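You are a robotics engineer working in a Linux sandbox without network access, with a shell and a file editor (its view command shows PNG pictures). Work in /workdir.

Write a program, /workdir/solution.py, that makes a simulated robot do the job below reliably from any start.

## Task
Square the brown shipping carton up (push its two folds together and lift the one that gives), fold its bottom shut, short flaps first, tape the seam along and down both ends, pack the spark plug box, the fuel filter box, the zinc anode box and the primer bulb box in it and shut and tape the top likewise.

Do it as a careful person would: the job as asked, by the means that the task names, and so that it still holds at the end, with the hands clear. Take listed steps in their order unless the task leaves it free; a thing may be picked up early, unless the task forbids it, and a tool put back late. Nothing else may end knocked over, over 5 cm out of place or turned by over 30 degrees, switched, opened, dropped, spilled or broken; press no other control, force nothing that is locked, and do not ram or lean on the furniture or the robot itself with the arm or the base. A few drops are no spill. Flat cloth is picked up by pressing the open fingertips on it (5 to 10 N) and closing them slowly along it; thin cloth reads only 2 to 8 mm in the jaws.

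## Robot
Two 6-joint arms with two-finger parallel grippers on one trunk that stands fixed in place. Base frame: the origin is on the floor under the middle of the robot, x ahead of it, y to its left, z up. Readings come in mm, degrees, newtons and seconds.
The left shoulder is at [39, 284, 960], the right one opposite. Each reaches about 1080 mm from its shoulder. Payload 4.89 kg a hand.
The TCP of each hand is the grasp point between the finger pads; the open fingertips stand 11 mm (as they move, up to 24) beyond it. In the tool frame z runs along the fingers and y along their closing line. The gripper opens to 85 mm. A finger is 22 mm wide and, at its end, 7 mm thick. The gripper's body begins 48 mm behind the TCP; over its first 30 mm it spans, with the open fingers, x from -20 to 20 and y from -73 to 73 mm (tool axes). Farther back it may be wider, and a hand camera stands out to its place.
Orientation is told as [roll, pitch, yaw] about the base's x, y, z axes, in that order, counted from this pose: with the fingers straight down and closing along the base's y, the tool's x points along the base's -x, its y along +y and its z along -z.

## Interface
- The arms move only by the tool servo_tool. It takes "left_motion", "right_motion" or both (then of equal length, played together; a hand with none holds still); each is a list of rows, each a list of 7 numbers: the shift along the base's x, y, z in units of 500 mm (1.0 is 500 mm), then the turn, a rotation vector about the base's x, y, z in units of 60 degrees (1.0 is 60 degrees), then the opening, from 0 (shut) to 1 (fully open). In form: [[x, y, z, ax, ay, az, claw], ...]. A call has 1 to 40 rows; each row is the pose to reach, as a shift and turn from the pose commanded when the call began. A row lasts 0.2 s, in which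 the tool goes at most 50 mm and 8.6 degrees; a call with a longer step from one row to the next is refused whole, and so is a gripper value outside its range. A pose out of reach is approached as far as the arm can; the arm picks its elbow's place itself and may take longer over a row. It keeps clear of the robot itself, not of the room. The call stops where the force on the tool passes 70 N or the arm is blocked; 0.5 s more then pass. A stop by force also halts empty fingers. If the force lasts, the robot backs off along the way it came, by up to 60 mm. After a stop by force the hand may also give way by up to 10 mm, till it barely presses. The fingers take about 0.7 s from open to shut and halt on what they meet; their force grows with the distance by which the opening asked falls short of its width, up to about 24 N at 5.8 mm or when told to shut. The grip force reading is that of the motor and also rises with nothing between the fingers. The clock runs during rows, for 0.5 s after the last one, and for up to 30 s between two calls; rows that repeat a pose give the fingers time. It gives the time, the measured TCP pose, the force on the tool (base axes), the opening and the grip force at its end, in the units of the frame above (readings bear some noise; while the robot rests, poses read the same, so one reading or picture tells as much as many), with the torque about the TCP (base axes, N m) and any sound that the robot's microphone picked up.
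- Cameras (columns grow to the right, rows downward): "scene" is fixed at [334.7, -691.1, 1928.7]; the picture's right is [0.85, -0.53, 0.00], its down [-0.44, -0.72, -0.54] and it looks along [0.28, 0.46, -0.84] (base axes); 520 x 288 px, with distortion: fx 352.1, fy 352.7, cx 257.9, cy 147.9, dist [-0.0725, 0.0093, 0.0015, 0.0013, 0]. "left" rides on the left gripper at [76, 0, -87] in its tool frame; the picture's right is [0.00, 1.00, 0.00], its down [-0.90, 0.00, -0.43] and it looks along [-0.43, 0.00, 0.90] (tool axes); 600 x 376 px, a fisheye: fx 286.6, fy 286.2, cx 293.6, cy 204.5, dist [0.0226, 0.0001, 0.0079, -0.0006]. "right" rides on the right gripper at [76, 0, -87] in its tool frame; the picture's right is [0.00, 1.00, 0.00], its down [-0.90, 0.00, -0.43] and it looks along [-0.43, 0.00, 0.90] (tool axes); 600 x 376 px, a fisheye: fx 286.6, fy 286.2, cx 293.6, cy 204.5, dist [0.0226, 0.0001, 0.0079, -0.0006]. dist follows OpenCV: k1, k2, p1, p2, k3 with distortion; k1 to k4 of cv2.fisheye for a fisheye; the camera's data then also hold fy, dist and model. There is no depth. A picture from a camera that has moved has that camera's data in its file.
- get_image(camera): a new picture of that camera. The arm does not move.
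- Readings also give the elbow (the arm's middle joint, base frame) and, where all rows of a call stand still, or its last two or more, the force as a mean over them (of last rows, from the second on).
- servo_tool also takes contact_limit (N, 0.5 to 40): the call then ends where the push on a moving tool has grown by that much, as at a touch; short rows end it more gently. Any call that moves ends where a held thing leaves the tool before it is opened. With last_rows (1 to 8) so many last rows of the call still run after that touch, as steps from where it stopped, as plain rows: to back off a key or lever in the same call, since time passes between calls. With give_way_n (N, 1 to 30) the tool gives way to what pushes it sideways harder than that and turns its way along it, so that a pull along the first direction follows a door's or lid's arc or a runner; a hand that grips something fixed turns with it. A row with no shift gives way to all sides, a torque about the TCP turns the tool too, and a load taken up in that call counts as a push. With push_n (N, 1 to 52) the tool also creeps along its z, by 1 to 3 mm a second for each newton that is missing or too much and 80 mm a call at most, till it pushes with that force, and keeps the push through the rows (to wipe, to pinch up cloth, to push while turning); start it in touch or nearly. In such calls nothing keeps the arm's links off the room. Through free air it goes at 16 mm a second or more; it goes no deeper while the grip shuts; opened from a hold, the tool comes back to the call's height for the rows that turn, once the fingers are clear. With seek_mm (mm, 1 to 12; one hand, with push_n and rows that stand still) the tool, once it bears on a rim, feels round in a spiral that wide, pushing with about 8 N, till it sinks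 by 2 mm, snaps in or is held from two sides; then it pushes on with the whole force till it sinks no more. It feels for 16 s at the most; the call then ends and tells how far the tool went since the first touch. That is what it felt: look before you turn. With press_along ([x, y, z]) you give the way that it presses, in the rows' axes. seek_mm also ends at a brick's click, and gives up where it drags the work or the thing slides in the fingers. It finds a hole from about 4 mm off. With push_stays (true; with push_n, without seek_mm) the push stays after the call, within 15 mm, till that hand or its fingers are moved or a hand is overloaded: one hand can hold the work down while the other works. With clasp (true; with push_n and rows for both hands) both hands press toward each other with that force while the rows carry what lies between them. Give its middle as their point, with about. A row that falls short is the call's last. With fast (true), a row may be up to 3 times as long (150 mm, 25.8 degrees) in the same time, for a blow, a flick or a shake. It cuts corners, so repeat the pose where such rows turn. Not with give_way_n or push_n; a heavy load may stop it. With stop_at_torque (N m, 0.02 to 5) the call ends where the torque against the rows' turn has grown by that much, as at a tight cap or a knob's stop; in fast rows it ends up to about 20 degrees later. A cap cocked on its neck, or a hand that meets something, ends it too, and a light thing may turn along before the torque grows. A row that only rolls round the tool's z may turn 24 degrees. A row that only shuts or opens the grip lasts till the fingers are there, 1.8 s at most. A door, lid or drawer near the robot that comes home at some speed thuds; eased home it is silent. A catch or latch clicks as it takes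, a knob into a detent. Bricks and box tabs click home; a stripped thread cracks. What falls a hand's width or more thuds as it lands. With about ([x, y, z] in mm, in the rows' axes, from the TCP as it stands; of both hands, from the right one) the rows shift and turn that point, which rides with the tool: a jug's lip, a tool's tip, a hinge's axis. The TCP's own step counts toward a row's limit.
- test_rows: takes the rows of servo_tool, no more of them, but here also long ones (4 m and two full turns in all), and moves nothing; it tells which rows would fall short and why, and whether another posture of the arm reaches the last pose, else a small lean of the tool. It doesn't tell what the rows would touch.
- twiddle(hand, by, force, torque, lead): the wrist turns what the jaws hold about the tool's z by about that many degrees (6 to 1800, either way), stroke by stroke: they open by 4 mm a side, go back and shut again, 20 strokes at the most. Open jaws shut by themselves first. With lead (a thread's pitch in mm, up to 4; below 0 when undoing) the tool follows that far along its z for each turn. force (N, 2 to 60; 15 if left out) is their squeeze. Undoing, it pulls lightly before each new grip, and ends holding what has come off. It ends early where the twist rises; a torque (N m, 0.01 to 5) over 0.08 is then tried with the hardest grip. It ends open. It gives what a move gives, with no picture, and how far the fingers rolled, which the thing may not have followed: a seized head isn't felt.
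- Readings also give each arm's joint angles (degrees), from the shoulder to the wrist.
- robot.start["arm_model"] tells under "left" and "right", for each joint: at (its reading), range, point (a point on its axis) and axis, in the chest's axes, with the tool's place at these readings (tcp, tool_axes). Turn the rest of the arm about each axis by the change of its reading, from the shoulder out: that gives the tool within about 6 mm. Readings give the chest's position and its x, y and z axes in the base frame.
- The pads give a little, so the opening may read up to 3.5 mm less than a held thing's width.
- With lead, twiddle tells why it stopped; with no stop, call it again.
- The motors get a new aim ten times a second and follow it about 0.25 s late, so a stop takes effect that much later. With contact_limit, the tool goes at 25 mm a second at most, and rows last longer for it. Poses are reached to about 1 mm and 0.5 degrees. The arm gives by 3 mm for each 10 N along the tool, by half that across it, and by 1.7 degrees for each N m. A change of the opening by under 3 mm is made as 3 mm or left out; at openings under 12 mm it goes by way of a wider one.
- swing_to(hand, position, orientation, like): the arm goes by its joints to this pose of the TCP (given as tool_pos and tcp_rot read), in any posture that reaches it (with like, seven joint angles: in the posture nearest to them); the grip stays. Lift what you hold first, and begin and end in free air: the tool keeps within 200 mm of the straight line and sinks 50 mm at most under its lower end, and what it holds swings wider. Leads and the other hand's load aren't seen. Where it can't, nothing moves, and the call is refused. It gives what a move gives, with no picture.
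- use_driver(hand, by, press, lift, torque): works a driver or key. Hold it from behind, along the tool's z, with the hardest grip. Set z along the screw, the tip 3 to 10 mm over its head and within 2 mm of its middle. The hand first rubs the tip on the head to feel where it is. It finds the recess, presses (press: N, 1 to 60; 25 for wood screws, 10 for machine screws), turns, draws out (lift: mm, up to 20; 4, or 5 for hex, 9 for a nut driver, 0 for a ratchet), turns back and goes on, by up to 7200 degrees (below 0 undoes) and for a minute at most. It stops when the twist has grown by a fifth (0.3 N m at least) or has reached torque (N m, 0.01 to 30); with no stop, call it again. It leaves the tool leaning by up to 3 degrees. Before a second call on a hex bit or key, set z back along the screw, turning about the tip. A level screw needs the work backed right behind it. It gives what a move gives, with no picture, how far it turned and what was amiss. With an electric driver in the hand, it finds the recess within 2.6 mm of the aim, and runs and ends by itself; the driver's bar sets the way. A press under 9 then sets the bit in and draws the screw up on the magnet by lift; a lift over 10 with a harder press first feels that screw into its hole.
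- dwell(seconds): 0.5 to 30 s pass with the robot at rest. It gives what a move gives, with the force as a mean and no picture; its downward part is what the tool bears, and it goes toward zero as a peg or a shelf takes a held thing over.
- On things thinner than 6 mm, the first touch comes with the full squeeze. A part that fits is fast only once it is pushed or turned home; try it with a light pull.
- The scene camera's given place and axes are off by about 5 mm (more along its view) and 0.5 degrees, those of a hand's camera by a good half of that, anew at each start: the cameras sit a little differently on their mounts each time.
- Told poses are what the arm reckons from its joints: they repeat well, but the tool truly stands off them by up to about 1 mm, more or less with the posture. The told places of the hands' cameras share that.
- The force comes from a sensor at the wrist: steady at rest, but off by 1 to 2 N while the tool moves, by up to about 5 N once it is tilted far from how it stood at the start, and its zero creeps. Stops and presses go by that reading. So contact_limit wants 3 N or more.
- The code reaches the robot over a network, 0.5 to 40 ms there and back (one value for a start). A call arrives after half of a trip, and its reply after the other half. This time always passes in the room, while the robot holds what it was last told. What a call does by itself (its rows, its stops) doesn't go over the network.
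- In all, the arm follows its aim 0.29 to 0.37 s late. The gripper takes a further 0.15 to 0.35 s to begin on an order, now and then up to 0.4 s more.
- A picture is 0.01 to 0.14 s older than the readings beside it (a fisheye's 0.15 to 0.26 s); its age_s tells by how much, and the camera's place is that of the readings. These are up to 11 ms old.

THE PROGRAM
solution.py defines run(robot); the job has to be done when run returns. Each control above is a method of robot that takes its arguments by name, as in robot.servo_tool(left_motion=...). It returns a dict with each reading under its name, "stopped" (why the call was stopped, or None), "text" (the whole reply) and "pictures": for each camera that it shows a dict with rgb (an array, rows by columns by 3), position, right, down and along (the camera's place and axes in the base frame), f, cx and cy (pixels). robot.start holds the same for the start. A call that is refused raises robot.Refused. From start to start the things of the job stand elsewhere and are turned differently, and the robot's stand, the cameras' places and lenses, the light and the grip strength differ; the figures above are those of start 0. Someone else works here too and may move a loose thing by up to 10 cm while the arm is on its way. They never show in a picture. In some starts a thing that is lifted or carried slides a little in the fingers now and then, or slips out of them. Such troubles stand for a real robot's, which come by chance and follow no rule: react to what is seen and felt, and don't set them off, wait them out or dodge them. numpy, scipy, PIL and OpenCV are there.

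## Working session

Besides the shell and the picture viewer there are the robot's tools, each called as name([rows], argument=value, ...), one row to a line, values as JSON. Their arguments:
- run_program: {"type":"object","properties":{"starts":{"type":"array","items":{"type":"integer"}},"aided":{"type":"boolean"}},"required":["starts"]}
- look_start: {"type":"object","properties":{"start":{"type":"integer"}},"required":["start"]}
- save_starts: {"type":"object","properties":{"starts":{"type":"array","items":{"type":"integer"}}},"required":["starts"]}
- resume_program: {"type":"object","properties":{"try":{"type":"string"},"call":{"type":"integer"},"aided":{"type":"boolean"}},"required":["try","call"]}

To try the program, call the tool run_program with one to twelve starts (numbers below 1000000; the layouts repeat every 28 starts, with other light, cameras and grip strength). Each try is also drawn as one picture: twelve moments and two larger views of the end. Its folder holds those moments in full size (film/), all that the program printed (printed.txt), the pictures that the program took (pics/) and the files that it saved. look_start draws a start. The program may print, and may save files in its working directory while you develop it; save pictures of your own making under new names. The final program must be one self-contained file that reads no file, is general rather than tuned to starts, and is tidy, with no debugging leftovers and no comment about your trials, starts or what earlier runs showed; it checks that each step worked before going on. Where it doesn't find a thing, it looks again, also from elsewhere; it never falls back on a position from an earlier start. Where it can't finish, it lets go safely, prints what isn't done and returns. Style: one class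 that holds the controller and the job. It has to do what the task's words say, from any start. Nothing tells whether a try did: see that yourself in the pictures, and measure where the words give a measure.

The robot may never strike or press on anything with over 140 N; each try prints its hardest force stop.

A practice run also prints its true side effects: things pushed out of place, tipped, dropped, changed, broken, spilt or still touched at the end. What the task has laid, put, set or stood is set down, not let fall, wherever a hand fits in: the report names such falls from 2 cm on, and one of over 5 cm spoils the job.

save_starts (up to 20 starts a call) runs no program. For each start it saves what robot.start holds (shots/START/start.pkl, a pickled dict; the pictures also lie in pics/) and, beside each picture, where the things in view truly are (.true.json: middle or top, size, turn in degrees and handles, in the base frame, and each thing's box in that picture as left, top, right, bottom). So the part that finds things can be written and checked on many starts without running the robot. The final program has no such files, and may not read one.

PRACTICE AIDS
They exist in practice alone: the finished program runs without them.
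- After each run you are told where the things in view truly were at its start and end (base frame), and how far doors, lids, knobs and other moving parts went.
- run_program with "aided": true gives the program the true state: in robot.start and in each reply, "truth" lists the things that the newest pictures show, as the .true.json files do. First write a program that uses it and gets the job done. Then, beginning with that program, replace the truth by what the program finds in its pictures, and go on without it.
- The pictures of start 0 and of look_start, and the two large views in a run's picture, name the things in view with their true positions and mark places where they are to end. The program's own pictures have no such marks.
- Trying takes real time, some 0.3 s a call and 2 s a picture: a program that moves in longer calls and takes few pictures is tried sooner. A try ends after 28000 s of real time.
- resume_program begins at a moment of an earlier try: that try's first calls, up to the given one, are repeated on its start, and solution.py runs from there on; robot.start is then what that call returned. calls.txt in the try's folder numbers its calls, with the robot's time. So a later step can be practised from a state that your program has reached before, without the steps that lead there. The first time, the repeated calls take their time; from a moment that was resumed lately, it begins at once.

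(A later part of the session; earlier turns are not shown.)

```bash
cd /workdir && ls && cat src/a_head.py
```

```text
base.py
c.py
cam.py
dv.py
e1.py
e2.py
kin.py
lib.py
mont.py
pics
runs
shots
show.sh
solution.py
src
start0
t1.py
t2.py
t3.py
t4.py
t5.py
t6.py
t7.py
t8.py
tile.py
v
"""Squares up a flat carton, tapes its bottom, packs four boxes and tapes its top.

Millimetres, degrees and newtons, in the base frame. A pose is (point, axes, opening), a
place is (middle, axes). The carton's first axis runs along its seam toward the left hand.
"""
import itertools

import cv2
import numpy as np
from scipy import ndimage
from scipy.spatial.transform import Rotation

HANDS = {"left": 1, "right": -1}
UP = np.array([0.0, 0.0, 1.0])
TABLE = 740.0
CLEAR = 1040.0                      # a hand at this height passes over everything
WRIST, WRIST_ASIDE = 242.0, 133.0   # wrist behind the TCP, and beside the arm's plane
CAMERA = np.array([76.0, 0.0, -87.0])

# Outer sizes of the carton on its way; the hinges of its walls are 220 by 150 apart.
FLAT = (372.0, 251.0, 10.0)
LYING = (227.0, 251.0, 157.0)
STANDING = (227.0, 157.0, 251.0)
HALF_SHUT = (227.0, 157.0, 180.0)
SHUT = (227.0, 157.0, 109.0)
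BOXES = {"spark plug box": ("yellow", (92.0, 50.0, 28.0)),
         "fuel filter box": ("blue", (80.0, 42.0, 40.0)),
         "zinc anode box": ("green", (75.0, 48.0, 30.0)),
         "primer bulb box": ("red", (90.0, 45.0, 42.0))}

# The tape gun lying on its side: x toward the roller, z up, origin in its middle.
GUN_HEIGHT = 29.0
ROLL = np.array([36.0, 9.0, 27.0])
ROLLER = np.array([141.0, -50.0, 0.0])
HANDLE, HANDLE_SIZE = np.array([-83.5, -18.0, 0.0]), (139.0, 22.0, 34.0)
GUN_GRIP = np.array([-55.0, -18.0, 0.0])

# Hue, its tolerance, and the chroma at which a colour begins to count and counts fully.
COLOURS = {"brown": (64, 10, 0.08, 0.32), "orange": (66, 10, 0.55, 0.8),
           "yellow": (83, 7, 0.15, 0.7), "red": (31, 12, 0.2, 0.8),
           "green": (170, 18, 0.08, 0.38), "blue": (240, 15, 0.12, 0.55)}


def vec(*values):
    return np.array(values, float)


def unit(v):
    return v / np.linalg.norm(v, axis=-1, keepdims=True)


def cos(angle):
    return np.cos(np.radians(angle))


def sin(angle):
    return np.sin(np.radians(angle))


def turn(axis, angle):
    return Rotation.from_rotvec(np.multiply.outer(angle, axis), degrees=True).as_matrix()


def level(azimuth):
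    return vec(cos(azimuth), sin(azimuth), 0)


def heading(v):
    return np.degrees(np.arctan2(v[1], v[0]))


def wrap(angle, period=360):
    return (angle + period / 2) % period - period / 2


def at_height(point, z):
    return vec(point[0], point[1], z)


def tool(z, x):
    """Tool axes with the fingers along z and the camera on the side of x."""
    z = unit(z)
    x = unit(x - z * (x @ z))
    return np.column_stack([x, np.cross(z, x), z])


def leaning(toward, angle):
    """Direction of the fingers of a hand that leans that way from upright."""
    return -UP * cos(angle) - toward * sin(angle)


def by_tip(tip, axes, opening):
    """The pose that puts the middle of the fingertips at tip."""
    beyond = 0.86 * np.sqrt(57 ** 2 - (42.5 * opening - 4.5) ** 2) - 25.5
    return tip - axes[:, 2] * beyond, axes, opening


def shifted(pose, by):
    return (pose[0] + by, *pose[1:])


def footprint(place, size, offset=(0, 0)):
    corners = vec((1, 1), (-1, 1), (-1, -1), (1, -1)) * size[:2] / 2 + offset[:2]
    return place[0][:2] + corners @ place[1][:2, :2].T


def project(view, points):
    """Pixels of points in a fisheye picture."""
    local = (points - view["position"]) @ np.array([view["right"], view["down"], view["along"]]).T
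    radius = np.hypot(local[..., 0], local[..., 1]) + 1e-9
    angle = np.arctan2(radius, local[..., 2])
    bent = angle * np.polyval([*view["dist"][::-1], 1], angle ** 2)
    return (local[..., :2] * (bent / radius)[..., None] * (view["f"], view["fy"])
            + (view["cx"], view["cy"]))


def sample(view, image, points):
    """Values of an image at points in the room; nan where they are out of sight."""
    pixels = np.moveaxis(project(view, points)[..., ::-1], -1, 0)
    return ndimage.map_coordinates(image, pixels, order=1, cval=np.nan)


def plan_grid(xs, ys, z):
    return np.stack(np.broadcast_arrays(xs[:, None], ys[None, :], z), -1).astype(float)


def tint(view, colour):
    """How much each pixel is of this colour, from 0 to 1."""
    hue, tolerance, low, high = COLOURS[colour]
    off = np.abs(wrap(view["hue"] - hue))
    return (np.clip((view["chroma"] - low) / (high - low), 0, 1)
            * np.clip(2 - off / tolerance, 0, 1))


def outline(size, eye, middle=(0, 0, 0)):
    """Points and outward normals on the outline of a cuboid seen from eye, in its own axes."""
    half, eye = np.array(size) / 2, eye - middle
    points, normals = [], []
    for k, a, b in itertools.product(range(3), (-1, 1), (-1, 1)):
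        i, j = (k + 1) % 3, (k + 2) % 3
        if (a * eye[i] > half[i]) != (b * eye[j] > half[j]):
            edge = np.zeros((int(np.clip(size[k] / 8, 2, 20)), 3))
            edge[:, k] = np.linspace(-0.85, 0.85, len(edge)) * half[k]
            edge[:, i], edge[:, j] = a * half[i], b * half[j]
            normal = unit(np.cross(np.eye(3)[k], edge - eye))
            points.append(edge + middle)
            normals.append(normal * np.sign(a * normal[0, i] + b * normal[0, j]))
    return np.vstack(points), np.vstack(normals)


def circle(middle, radius):
    normals = np.array([level(a) for a in range(0, 360, 10)])
    return middle + radius * normals, normals


def align(view, model, place, span, finest=0.4, axis=2):
    """Shifts a place across one of its axes and turns it about that axis until the model's
    edges lie on those in the picture. The model gives (mask, points, normals) for an eye.
    Returns the place and the share of the visible edges that were found."""
    middle, axes = place
    across = np.delete(np.eye(3), axis, 0)
    tries = np.array(list(itertools.product((0, -0.5, 0.5, -1, 1), repeat=3)))
    while span > finest:
        edges = model((view["position"] - middle) @ axes)
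        size = np.mean([np.linalg.norm(p @ across.T, axis=1).mean() for _, p, _ in edges])
        middles = middle + tries[:, :2] * span @ across @ axes.T
        turned = axes @ turn(np.eye(3)[axis], np.degrees(tries[:, 2] * span / size))
        width = max(span, np.linalg.norm(view["position"] - middle) / 120)
        depths = vec(-1, -0.5, 0.5, 1)[:, None, None] * width
        steps = []
        for mask, points, normals in edges:
            probes = np.einsum("tij,dpj->tdpi", turned, points + depths * normals)
            seen = sample(view, mask, probes + middles[:, None, None])
            steps.append(seen[:, :2].mean(1) - seen[:, 2:].mean(1))
        steps = np.hstack(steps)
        best = np.nan_to_num(steps).sum(1).argmax()
        middle, axes = middles[best], turned[best]
        span *= 0.6
    visible = np.isfinite(steps[best])
    return (middle, axes), (steps[best] > 0.3).sum() / max(visible.sum(), len(visible) / 2)


def align_any_way(view, model, middle, span, period):
    """As align, for a thing on the table whose turn isn't known."""
    rough = [align(view, model, (middle, turn(UP, a)), span, span / 4)
             for a in range(0, period, 20)]
    return align(view, model, max(rough, key=lambda fit: fit[1])[0], span / 3)


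def cuboid(mask, size):
    return lambda eye: [(mask, *outline(size, eye))]


def gun_model(view, handle=True):
    red, orange = tint(view, "red"), tint(view, "orange")
    hub = [(red, *circle(ROLL, 35.5)), (1 - orange, *circle(ROLL, 36.5))]
    return lambda eye: hub + [(red, *outline(HANDLE_SIZE, eye, HANDLE))] * handle
```

```bash
cd /workdir && cat src/c_see.py
```

```text
    # Seeing

    def look(self, hand):
        """A picture with the hue and chroma of its pixels, the table counting as white."""
        view = dict(self.note(self.robot.get_image(camera=hand))["pictures"][hand])
        view["position"] = vec(*view["position"])
        return self.develop(hand, view)

    def develop(self, hand, view):
        rgb = cv2.GaussianBlur(view["rgb"].astype(np.float32), (0, 0), 0.6)
        spots = plan_grid(np.arange(500, 1000, 8), np.arange(-650, 400, 8), TABLE)
        ground = np.stack([sample(view, rgb[..., c], spots).ravel() for c in range(3)], 1)
        ground = ground[np.isfinite(ground[:, 0])]
        if hand not in self.white:
            grey = ground[(ground.max(1) < 250) & (ground.min(1) > 0.7 * ground.max(1))]
            self.white[hand] = np.median(grey / grey.mean(1, keepdims=True), 0)
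        rgb /= self.white[hand]
        rgb /= np.percentile(rgb.mean(2), 85)
        red, green, blue = np.moveaxis(np.log(rgb + 0.04), 2, 0)
        warm, yellow = red - green, (red + green) / 2 - blue
        view["light"] = rgb.max(2)
        view["hue"] = np.degrees(np.arctan2(yellow, warm))
        view["chroma"] = np.hypot(warm, yellow) * np.clip(view["light"] / 0.09 - 1, 0, 1)
        if hand not in self.aside:
            self.aside[hand] = self.camera_error(hand, view)
        view["position"] = view["position"] - self.aside[hand] * vec(*view["right"])
        return view

    def camera_error(self, hand, view):
        """How far sideways of their true place the two open fingers appear."""
        point, axes = self.pose(hand)
        dark = np.clip((0.6 - view["light"]) / 0.2, 0, 1)
        half = plan_grid(np.arange(-12, 20), np.arange(25, 70, 0.5), 0)[..., ::-1]
        shifts = np.arange(-7, 7, 0.2)
        misfit = []
        for shift in shifts:
            one, other = (sample(view, dark, point + (half * (1, side, 1) + (0, shift, 0)) @ axes.T)
                          for side in (1, -1))
            misfit.append(np.abs(one - other).mean())
        return shifts[np.argmin(misfit)]

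    def find_table_edge(self, view):
        xs = np.arange(480.0, 800.0, 2)
        light = sample(view, view["light"], plan_grid(xs, np.arange(-700, 400, 5), TABLE))
        rise = np.nanmean(np.clip(light[6:] - light[:-6], -0.3, 0.3), 1)
        return xs[3 + np.nanargmax(rise)]

    def patches(self, view, mask, z, size, count=1):
        """The spots over the table around which there is most of a mask."""
        spots = plan_grid(np.arange(self.edge - 20, self.edge + 500, 4), np.arange(-880, 540, 4), z)
        cover = np.nan_to_num(sample(view, mask, spots))
        if self.gun is not None:
            local = (spots - self.gun[0]) @ self.gun[1]
            cover[(np.abs(local[..., 0]) < 175) & (np.abs(local[..., 1]) < 80)] = 0
        cover = ndimage.gaussian_filter(cover, size / 12)
        for _ in range(count):
            best = np.unravel_index(cover.argmax(), cover.shape)
            if cover[best] > 0.08:
                yield spots[best]
            cover[np.linalg.norm(spots - spots[best], axis=2) < 1.5 * size] = 0

    def find_gun(self, view):
        self.gun = None
        red = tint(view, "red")
        ringed = red * ndimage.maximum_filter(tint(view, "orange"), 25)
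        for spot in self.patches(view, ringed, TABLE + GUN_HEIGHT + ROLL[2], 60, 2):
            places = [(spot - turn(UP, a) @ ROLL, turn(UP, a)) for a in range(0, 360, 5)]
            along = HANDLE + np.linspace(-60, 60, 12)[:, None] * vec(1, 0, 0)
            place = max(places, key=lambda p: np.nansum(sample(view, red, p[0] + along @ p[1].T)))
            place, found = align(view, gun_model(view), place, 10)
            if found > 0.6:
                self.gun = place
                return place
        return None

    def find_flat_carton(self, view):
        """Its first axis points to the fold that is nearer to the slots in the upper layer."""
        brown = tint(view, "brown")
        for spot in self.patches(view, brown, TABLE + FLAT[2] / 2, 260):
            (middle, axes), found = align_any_way(view, cuboid(brown, FLAT), spot, 40, 180)
            if found > 0.65:
                depth = []
                for side in (1, -1):
                    strip = plan_grid(side * np.arange(15, 56), np.r_[-115:-65:5, 70:120:5], 5)
                    light = np.nanmedian(sample(view, view["light"], middle + strip @ axes.T), 1)
                    depth.append(1 - light.min() / np.median(light))
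                return middle, axes @ turn(UP, 0 if depth[0] > depth[1] else 180)
        return None

    @staticmethod
    def whole_box(view, colour, spot):
        """The colour's mask with the labels of the box at that spot filled in, and its middle."""
        mask = tint(view, colour)
        ring = project(view, circle(spot, 100)[0]).astype(np.int32)
        near = cv2.fillPoly(np.zeros(mask.shape, np.uint8), [ring], 1)
        parts, _ = ndimage.label((mask > 0.4) & (near > 0), np.ones((3, 3)))
        areas = np.bincount(parts.ravel(), minlength=2)
        areas[0] = 0
        pixels = np.argwhere(areas[parts] > areas.max() / 12)[:, ::-1].astype(np.int32)
        if len(pixels) < 10:
            return mask, spot
        filled = cv2.fillConvexPoly(np.zeros_like(near), cv2.convexHull(pixels), 1)
        mask = np.maximum(mask, cv2.erode(filled, np.ones((3, 3), np.uint8)))
        spots = spot + plan_grid(np.arange(-100, 100, 3), np.arange(-100, 100, 3), 0)
        inside = sample(view, filled.astype(float), spots) > 0.5
        return mask, spots[inside].mean(0) if inside.any() else spot

    def find_box(self, view, name):
        """Place and size of a box, whichever face it lies on; its first axis is the longer."""
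        colour, (long, wide, high) = BOXES[name]
        fits = []
        for spot in self.patches(view, tint(view, colour), TABLE + high / 2, 70, 3):
            mask, spot = self.whole_box(view, colour, spot)
            for size, odds in (((long, wide, high), 0.15), ((long, high, wide), 0),
                               ((wide, high, long), 0)):
                place, found = align_any_way(view, cuboid(mask, size),
                                             at_height(spot, TABLE + size[2] / 2), 8, 180)
                fits.append((found + odds, place, size))
                if found + odds > 1:
                    return place, size
        found, place, size = max(fits, key=lambda fit: fit[0], default=(0, None, None))
        return (place, size) if found > 0.75 else None
```

```bash
cd /workdir && cat base.py kin.py && cat c.py
```

```text
import numpy as np, cv2, json, pickle
from scipy.spatial.transform import Rotation as Rot
np.set_printoptions(precision=1, suppress=True, linewidth=200)
R0=np.diag([-1.,1.,-1.])
def rot(axis,deg):
    a=np.array(axis,float); return Rot.from_rotvec(a/np.linalg.norm(a)*np.radians(deg)).as_matrix()
def rpy(r,p,y): return Rot.from_euler('xyz',[r,p,y],degrees=True).as_matrix()@R0
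def torpy(R): return Rot.from_matrix(R@R0.T).as_euler('xyz',degrees=True)
def V(*a): return np.array(a,float)
def unit(v): return np.array(v,float)/np.linalg.norm(v)
def frame(z,x):
    z=unit(z); x=np.array(x,float); x=unit(x-z*(x@z)); return np.column_stack([x,np.cross(z,x),z])
class B:
    def __init__(s,robot):
        s.r=robot; s.last=robot.start; s.cmd={}; s.claw={}; s.truth={}; s.n=0
        for h in ('left','right'):
            s.cmd[h]=s.pose(h); s.claw[h]=min(1,s.last[h+'_grip_width']/85)
        s.note(robot.start)
    def note(s,o):
        s.last={**s.last,**o}
        t=o.get('truth')
        if t:
            for x in (t['things'] if isinstance(t,dict) else t): s.truth[x['name']]=x
        return o
    def pose(s,h): return V(*s.last[h+'_tool_pos']), rpy(*s.last[h+'_tcp_rot'])
    def force(s,h): return V(*s.last[h+'_ft_force'])
    def show(s,tag=''):
        o=s.last
        print(tag,'t',o['time'],'stop',o.get('stopped'))
        for h in ('left','right'):
            print('   ',h[0],o[h+'_tool_pos'],o[h+'_tcp_rot'],'F',o[h+'_ft_force'],'M',o[h+'_moment'],'g',o[h+'_grip_width'],o[h+'_gripper_force'],'q',[int(a) for a in o[h+'_joint angles']])
    def play(s,paths,**kw):
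        n=max(len(p) for p in paths.values())
        paths={h:list(p)+[p[-1]]*(n-len(p)) for h,p in paths.items()}
        for i in range(0,n,40):
            a={}
            for h,p in paths.items():
                p0,r0=s.cmd[h]
                a[h+'_motion']=[[*((q-p0)/500).tolist(),*(Rot.from_matrix(R@r0.T).as_rotvec(degrees=True)/60).tolist(),float(c)] for q,R,c in p[i:i+40]]
            o=s.note(s.r.servo_tool(**a,**kw)); short=False
            for h,p in paths.items():
                q,R,c=p[i:i+40][-1]; s.claw[h]=c
                s.cmd[h]=s.pose(h) if o['stopped'] else (q,R)
                if not o['stopped'] and np.linalg.norm(s.pose(h)[0]-q)>12+0.6*np.linalg.norm(s.force(h)):
                    print('SHORT',h,q,s.pose(h)[0]); s.cmd[h]=s.pose(h); short=True
            extra=[l for l in o['text'].split('\n') if not l.startswith(('time','left','right','chest','stopped in row'))]
            if extra: print('  ',' '.join(extra)[:100],end=' ')
            if short: break
            if o['stopped']:
                
                if 'as much as was asked' not in o['stopped']: print('STOPPED',o['stopped'][:150])
                break
        return o
    def go(s,left=None,right=None,step=40,turn=8,hold=0,**kw):
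        goals={h:g for h,g in (('left',left),('right',right)) if g is not None}
        n=1; G={}
        for h,g in goals.items():
            g=list(g)+[None]*(3-len(g))
            p=s.cmd[h][0] if g[0] is None else np.array(g[0],float); R=s.cmd[h][1] if g[1] is None else g[1]; c=s.claw[h] if g[2] is None else g[2]
            rv=Rot.from_matrix(R@s.cmd[h][1].T).as_rotvec()
            n=max(n,int(np.ceil(np.linalg.norm(p-s.cmd[h][0])/step)),int(np.ceil(np.degrees(np.linalg.norm(rv))/turn)))
            G[h]=(p,rv,c)
        P={}
        for h,(p,rv,c) in G.items():
            p0,r0=s.cmd[h]
            P[h]=[(p0+(p-p0)*k/n,Rot.from_rotvec(rv*k/n).as_matrix()@r0,c) for k in range(1,n+1)]
            P[h]+=[P[h][-1]]*hold
        return s.play(P,**kw)
    def mv(s,h,p=None,R=None,c=None,**kw): return s.go(**{h:(p,R,c)},**kw)
    def pic(s,cam,name=None):
        o=s.note(s.r.get_image(camera=cam)); p=o['pictures'][cam]
        if name:
            cv2.imwrite(name+'.png',p['rgb'][:,:,::-1]); pickle.dump(p,open(name+'.pkl','wb'))
        return p
    def tr(s,sub=''):
        for n,t in s.truth.items():
            if sub in n: print('  T',n.replace('brown shipping ',''),{k:v for k,v in t.items() if k not in('name','box','moves')})
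    def ang(s):
        g=lambda n: f"{s.truth['brown shipping carton '+n]['now']:.0f}" if 'brown shipping carton '+n in s.truth else '-'
        return 'W '+g('left wall')+' B(l,r,f,b) '+','.join(g(a+' bottom flap') for a in('left','right','front','back'))+' T '+','.join(g(a+' top flap') for a in('left','right','front','back'))
    def st(s,tag='',hs='LR'):
        o=s.last; c=s.truth.get('brown shipping carton',{})
        f=lambda v,k=0: ','.join(f'{a:.{k}f}' for a in v)
        print(tag,*[f"{h[0].upper()} {f(o[h+'_tool_pos'])} F {f(o[h+'_ft_force'],1)}" for h in('left','right') if h[0].upper() in hs],'|',f(c.get('centre',[])),c.get('yaw'),c.get('tilt'),s.ang())
class Arm:
    """Forward and inverse kinematics from the start's arm model."""
    def __init__(s,start,h):
        m=start['arm_model'][h]; idx=[0,1,3,4,5,6]
        C=np.array(start['chest axes'],float).T; c=V(*start['chest position'])
        s.q0=V(*m['at'])[idx]; s.lim=np.array(m['range'],float)[idx]
        s.pt=np.array(m['point'],float)[idx]@C.T+c
        s.ax=np.array([unit(a) for a in np.array(m['axis'],float)[idx]@C.T])
        s.tcp=C@V(*m['tcp'])+c; s.R=Rot.from_matrix(C@np.array(m['tool_axes'],float).T).as_matrix()
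    def fk(s,q):
        Rs=Rot.from_rotvec(s.ax*np.radians(q-s.q0)[:,None]).as_matrix()
        R=np.eye(3); t=np.zeros(3); P=[];A=[]
        for k in range(6):
            P.append(R@s.pt[k]+t); A.append(R@s.ax[k])
            t=t+R@(s.pt[k]-Rs[k]@s.pt[k]); R=R@Rs[k]
        return R@s.tcp+t,R@s.R,np.array(P),np.array(A)
    def ik(s,p,R,q,it=30):
        q=np.array(q,float)
        for _ in range(it):
            x,Q,P,A=s.fk(q)
            e=np.r_[p-x,300*Rot.from_matrix(R@Q.T).as_rotvec()]
            if np.linalg.norm(e)<0.3: return q,True
            J=np.vstack([np.cross(A,x-P).T,300*A.T])
            d=np.degrees(np.linalg.solve(J.T@J+25*np.eye(6),J.T@e))
            q=np.clip(q+d*min(1,20/np.abs(d).max()),s.lim[:,0],s.lim[:,1])
        return q,False
    def track(s,q,p,R,step=40,turn=10):
        x,Q,_,_=s.fk(q); rv=Rot.from_matrix(R@Q.T).as_rotvec()
        n=max(1,int(np.ceil(max(np.linalg.norm(p-x)/step,np.degrees(np.linalg.norm(rv))/turn))))
        for k in range(1,n+1):
            q,ok=s.ik(x+(p-x)*k/n,Rot.from_rotvec(rv*k/n).as_matrix()@Q,q)
            if not ok: return q,False
        return q,True
CAMP=V(76,0,-87); CAMR=np.array([[0,1,0],[-.9026,0,-.4304],[-.4304,0,.9026]]).T
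def lookat(target,az,el,dist,spin=0):
    along=V(np.cos(np.radians(el))*np.cos(np.radians(az)),np.cos(np.radians(el))*np.sin(np.radians(az)),-np.sin(np.radians(el)))
    right=V(-np.sin(np.radians(az)),np.cos(np.radians(az)),0)
    right=rot(along,spin)@right
    Rc=np.column_stack([right,np.cross(along,right),along]); R=Rot.from_matrix(Rc@CAMR.T).as_matrix()
    return np.array(target,float)-along*dist-R@CAMP,R
ROLLER=V(141,-50,0)
ez=V(0,0,1); SG={'left':1,'right':-1}
def ax(az): return rot(ez,az)@V(1,0,0)
def claspose(c,a,d,sg,off,gam=50):
    g=np.radians(gam)
    z=-sg*a*np.cos(g)+d*np.sin(g); x=sg*a*np.sin(g)+d*np.cos(g)
    return c+sg*a*(112.5+off)-19*z+11*x,frame(z,x)
def both(b,c,az,el,off,claw=0.65):
    a=ax(az); d=ax(az-90)*np.cos(np.radians(el))-ez*np.sin(np.radians(el))
    return {h:(*claspose(c,a,d,sg,off),claw) for h,sg in SG.items()}
def sweep(b,keys,**kw):
    P={'left':[],'right':[]}
    for k0,k1 in zip(keys,keys[1:]):
        n=int(np.ceil(max(np.linalg.norm(k1[0]-k0[0])/20,abs(k1[1]-k0[1])/5,abs(k1[2]-k0[2])/6,abs(k1[3]-k0[3])/6,1)))
        for i in range(1,n+1):
            g=both(b,*[u+(v-u)*i/n for u,v in zip(k0,k1)])
            for h in P: P[h].append(g[h])
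    return b.play(P,**kw)
def T(b,n): return b.truth['brown shipping carton '+n]
def rim(b,end):
    f,k=V(*T(b,f'front {end} flap')['pivot']),V(*T(b,f'back {end} flap')['pivot'])
    a=V(*T(b,f'front {end} flap')['axis']); az=np.degrees(np.arctan2(a[1],a[0]))%180
    return (f+k)/2,az
def carry(b,c0,az0,c1,az1,roll,el=42,lift=900):
    up=V(0,0,130)
    b.go(**both(b,c0+up,az0,el,35)); b.go(**both(b,c0,az0,el,35))
    sweep(b,[(c0,az0,el,35),(c0,az0,el,-4),(c0,az0,el,-4),(c0,az0,el,-4)]); b.st('clasp')
    h0=V(*c0[:2],lift); h1=V(*c1[:2],lift)
    sweep(b,[(c0,az0,el,-4),(h0,az0,el,-4),(h1,az1,el+roll,-4),(c1+ez*8,az1,el+roll,-4)]); b.st('over'); b.pic('scene','c%d'%b.n); b.n+=1
    b.go(**both(b,c1-ez*12,az1,el+roll,-4),contact_limit=3,step=4); b.st('down')
    c=c1.copy(); c[2]+=b.pose('left')[0][2]-both(b,c1,az1,el+roll,-4)['left'][0][2]; print('set at',c)
    sweep(b,[(c,az1,el+roll,-4),(c,az1,el+roll,30),(c+up,az1,el+roll,40)]); b.pic('scene','c%d'%b.n); b.n+=1; b.st('free')
def reach(c): return 11+(np.sqrt(57**2-(c*42.5-4.5)**2)-42.5)*0.86
def tip(p,R,c): return (p-R[:,2]*reach(c),R,c)
def fold(b,c,az,zr,skip=0):
    a=ax(az); s=ax(az+90); P=lambda u,v,z: V(c[0],c[1],zr+z)+a*u+s*v
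    Rr=frame(-ez,s); le=np.radians(35); Rl=frame(-ez*np.cos(le)-a*np.sin(le),a)
    def L(u,v,z,cl=0): return tip(P(u,v,z),Rl,cl)
    def R(u,v,z,cl): return tip(P(u,v,z),Rr,cl)
    def arc(t,r,pad):
        t=np.radians(t); return r*np.sin(t)-pad*np.cos(t), r*np.cos(t)+pad*np.sin(t)
    if not skip: shorts(b,L,R,arc)
    longs(b,L,R,arc,P,a,s,zr)
def shorts(b,L,R,arc):
    b.go(left=L(135,0,110,.5),right=R(-125+42.5,0,110,1))
    b.go(left=L(135,0,45,.5),right=R(-125+42.5,0,45,1))
    for ts in (range(-5,40,6),range(40,70,6),range(70,95,6)):
        Ls=[];Rs=[]
        for t in ts:
            d,h=arc(t,44,3.5+7); Ls.append(L(110-d,0,h-3.5,.5))
            d,h=arc(min(t,88),46,3.5); Rs.append(R(-110+d+42.5,0,h-3.5,1))
        b.play({'left':Ls,'right':Rs}); b.st('shorts')
    b.pic('scene','f0')
    b.go(right=R(0,0,3,1),step=8); b.st('slid'); b.go(right=R(0,0,-8,1),step=4,hold=2); b.st('both')
def longs(b,L,R,arc,P,a,s,zr):
    def pin(t,back=0,cl=0,dz=0):
        t=np.radians(t); r=ez*np.cos(t)+s*np.sin(t); n=s*np.cos(t)-ez*np.sin(t); le=np.radians(48)
        Q=frame(-r*np.cos(le)-a*np.sin(le),a)
        return (P(90,-75,dz)+r*58-n*1.7-Q[:,2]*back,Q,cl)
    b.go(left=L(90,0,110,.5)); b.go(left=pin(0,75,.5)); b.go(left=pin(0,0,.5),step=20); b.mv('left',c=0,hold=2); b.st('pinched'); print(b.last['left_grip_width'])
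    b.play({'left':[pin(0,dz=-2),pin(0,dz=-3)]+[pin(t,dz=-3) for t in range(4,21,4)]}); b.st('pf20')
    b.play({'left':[pin(t,dz=-3) for t in range(25,46,5)]}); b.st('pf45'); b.pic('scene','f1')
    b.go(right=R(0,5,75,1)); b.st('right up')
    b.play({'left':[pin(t,dz=-2) for t in range(50,61,5)]}); b.st('pf60')
    def Rp(t): d,h=arc(t,48,3.5); return R(-20,-75+d-11,h,1)
    b.go(right=(Rp(60)[0]+ez*45,)); b.go(right=Rp(60),step=15); b.st('on flap')
    b.go(left=pin(60,0,.3),hold=1); b.go(left=pin(60,70,.3)); b.st('released')
    b.play({'right':[Rp(t) for t in range(65,86,5)]}); b.st('r85')
    b.mv('right',*Rp(100),contact_limit=5,step=3); p,Q=b.pose('right'); z0=p[2]-11-zr; b.mv('right',p-ez*6); b.st('held1'); print('top',z0); b.pic('scene','f2')
    o=.58; half=o*42.5
    def Lp(t): d,h=arc(t,48,3.5); return L(60,75-d-half,h+6.3,o)
    b.go(left=L(110,60,120,o)); b.go(left=(Lp(-10)[0]+ez*60,)); b.go(left=Lp(-10))
    b.play({'left':[Lp(t) for t in range(-5,31,5)]}); b.st('l30')
    b.play({'left':[Lp(t) for t in range(35,86,5)]}); b.st('l85')
    b.mv('left',*L(60,2,-5,o),contact_limit=5,step=3); p,Q=b.pose('left'); b.mv('left',p-ez*4); b.st('held2')
    b.go(right=R(-20,-38,120,1)); b.pic('scene','f4'); b.st('alone')
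class Gun:
    def __init__(s,b,be=48.6,g=(-54.3,-18,3.5)):
        s.b=b; be=np.radians(be); u,v,w=np.eye(3)
        s.Rrel=frame(u*np.sin(be)-w*np.cos(be),u*np.cos(be)+w*np.sin(be)).T; s.prel=s.Rrel@(ROLLER-V(*g))
    def at(s,roller,ph,az):
        t=np.radians(ph); m=ax(az); u=-ez*np.cos(t)+m*np.sin(t); v=-ez*np.sin(t)-m*np.cos(t)
        R=np.column_stack([u,v,np.cross(u,v)])@s.Rrel.T
        return (roller-R@s.prel,R,0)
    def roller(s):
        p,R=s.b.pose('right'); return p+R@s.prel
def pickgun(b,gc,yaw):
    G=rot(ez,yaw); u,v,w=G.T; be=np.radians(45); g=gc+G@V(-55,-18,0)
    Rg=frame(u*np.sin(be)-w*np.cos(be),u*np.cos(be)+w*np.sin(be))
    b.mv('right',V(680,-450,1080)); b.mv('right',R=rpy(0,0,-60)); b.mv('right',g+ez*90,Rg,0.6); b.mv('right',g,hold=1); b.mv('right',c=0,hold=3)
    b.mv('right',g+ez*80,step=15)
    b.mv('right',V(620,-480,1080),rpy(0,0,-160))
    for a in (-80,0,60): b.mv('right',V(620,-480,1080),rpy(0,0,a))
def calib(b):
    from scipy.optimize import least_squares
    b.pic('right'); p,R=b.pose('right'); t=b.truth['red tape gun']
    def f(x):
        g=Gun(b,x[0],(x[1],-18,x[2])); G=R@g.Rrel; o=p-G@V(x[1],-18,x[2])
        return np.r_[o-t['centre'],o+G@V(-93.5,-18,0)-t['handles'][0],3*(np.degrees(np.arccos(G[2,2]))-t['tilt'])]
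    x=least_squares(f,[45,-55,0]).x; print('calib',x); return Gun(b,x[0],(x[1],-18,x[2]))
```

```bash
cd /workdir && cat e2.py
```

```text
def run(robot):
    b=B(robot); b.claw['right']=0; b.claw['left']=.58
    c,az=V(761,-167,920.5),134.6; a=ax(az); s=ax(az+90); P=lambda u,z,v=0: c+a*u+ez*z+s*v
    p,Q=b.pose('left'); b.mv('left',p-ez*2); g=calib(b)
    e=np.zeros(2); f=4.
    def C(ph):
        t=np.radians(ph); r=V(196*np.cos(t)-32*np.sin(t),196*np.sin(t)+32*np.cos(t)); return .3*np.eye(2)+4.7e-5*np.outer(r,r)
    def F(): d=b.force('right')-f0; return V(d@a,d[2])
    def roll(pts,tag=''):
        rows=[]
        for u,z,t,ph in pts:
            n=V(np.sin(np.radians(t)),np.cos(np.radians(t))); rows.append(g.at(P(*(V(u,z)+e-f*C(ph)@n)),ph,az))
        b.play({'right':rows+rows[-1:]})
        fn=F()@n; e[:]+=n*(n@C(ph)@n)*np.clip(fn-f,-3,6)*.7
        print(tag,V(u,z,t,ph),'F',F(),'e',e,b.last['right_grip_width'])
    def corner(sg,ts,ph):
        for t in ts: roll([(sg*108.5+17*np.sin(np.radians(t)),-5+17*np.cos(np.radians(t)),t,ph)])
    b.mv('right',*g.at(P(-145,-60),35,az),hold=2); f0=b.force('right')
    roll([(u,-60,-90,35) for u in (-140,-135,-130,-125.5)]); roll([(-125.5,-60,-90,35)])
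    roll([(-125.5,z,-90,35) for z in range(-55,-29,5)]); roll([(-125.5,z,-90,35) for z in range(-25,-4,5)])
    corner(-1,range(-75,1,15),35)
    roll([(u,12,0,35) for u in (-104,-100,-95)])
    roll([(u,12,0,35-(u+90)*.35) for u in range(-90,-39,10)])
    roll([(u,12,0,35-(u+90)*.35) for u in range(-30,11,10)]); b.pic('left','t0')
    up=b.cmd['left'][0]+ez*25
    while b.mv('left',up)['stopped']: pass
    le=np.radians(35); Q=frame(-ez*np.cos(le)-ax(85)*np.sin(le),-s)
    b.mv('left',b.cmd['left'][0]+ez*30-s*50+a*30)
    b.mv('left',*tip(P(10,50,-58),Q,0)); b.mv('left',*tip(P(10,10,-58),Q,0)); b.mv('left',*tip(P(10,-2,-58),Q,0),step=4,hold=2); b.st('side')
    for us in (range(15,41,5),range(45,71,5),range(75,101,5)): roll([(u,12,0,-(u-10)*60/90) for u in us])
    corner(1,range(0,91,15),-60)
    roll([(125.5,z,90,-60) for z in (-10,-15)]); roll([(125.5,z,90,-60) for z in range(-20,-41,5)]); roll([(125.5,z,90,-60) for z in range(-45,-61,5)]); b.pic('scene','t3')
    for ph in range(-55,-29,5): roll([(125.5,-60,90,ph)],'tilt')
    for k in (5,10,20,40): b.mv('right',*g.at(P(125.5+k,-60-k/2),-30,az),step=5); print('pull',k,F())
    b.mv('right',*g.at(P(220,-62),-50,az),step=10); print('off',F())
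    b.mv('left',b.cmd['left'][0]+ez*100); b.pic('scene','t5'); b.pic('right','t6'); b.pic('left','t7'); b.st('end'); calib(b)
```

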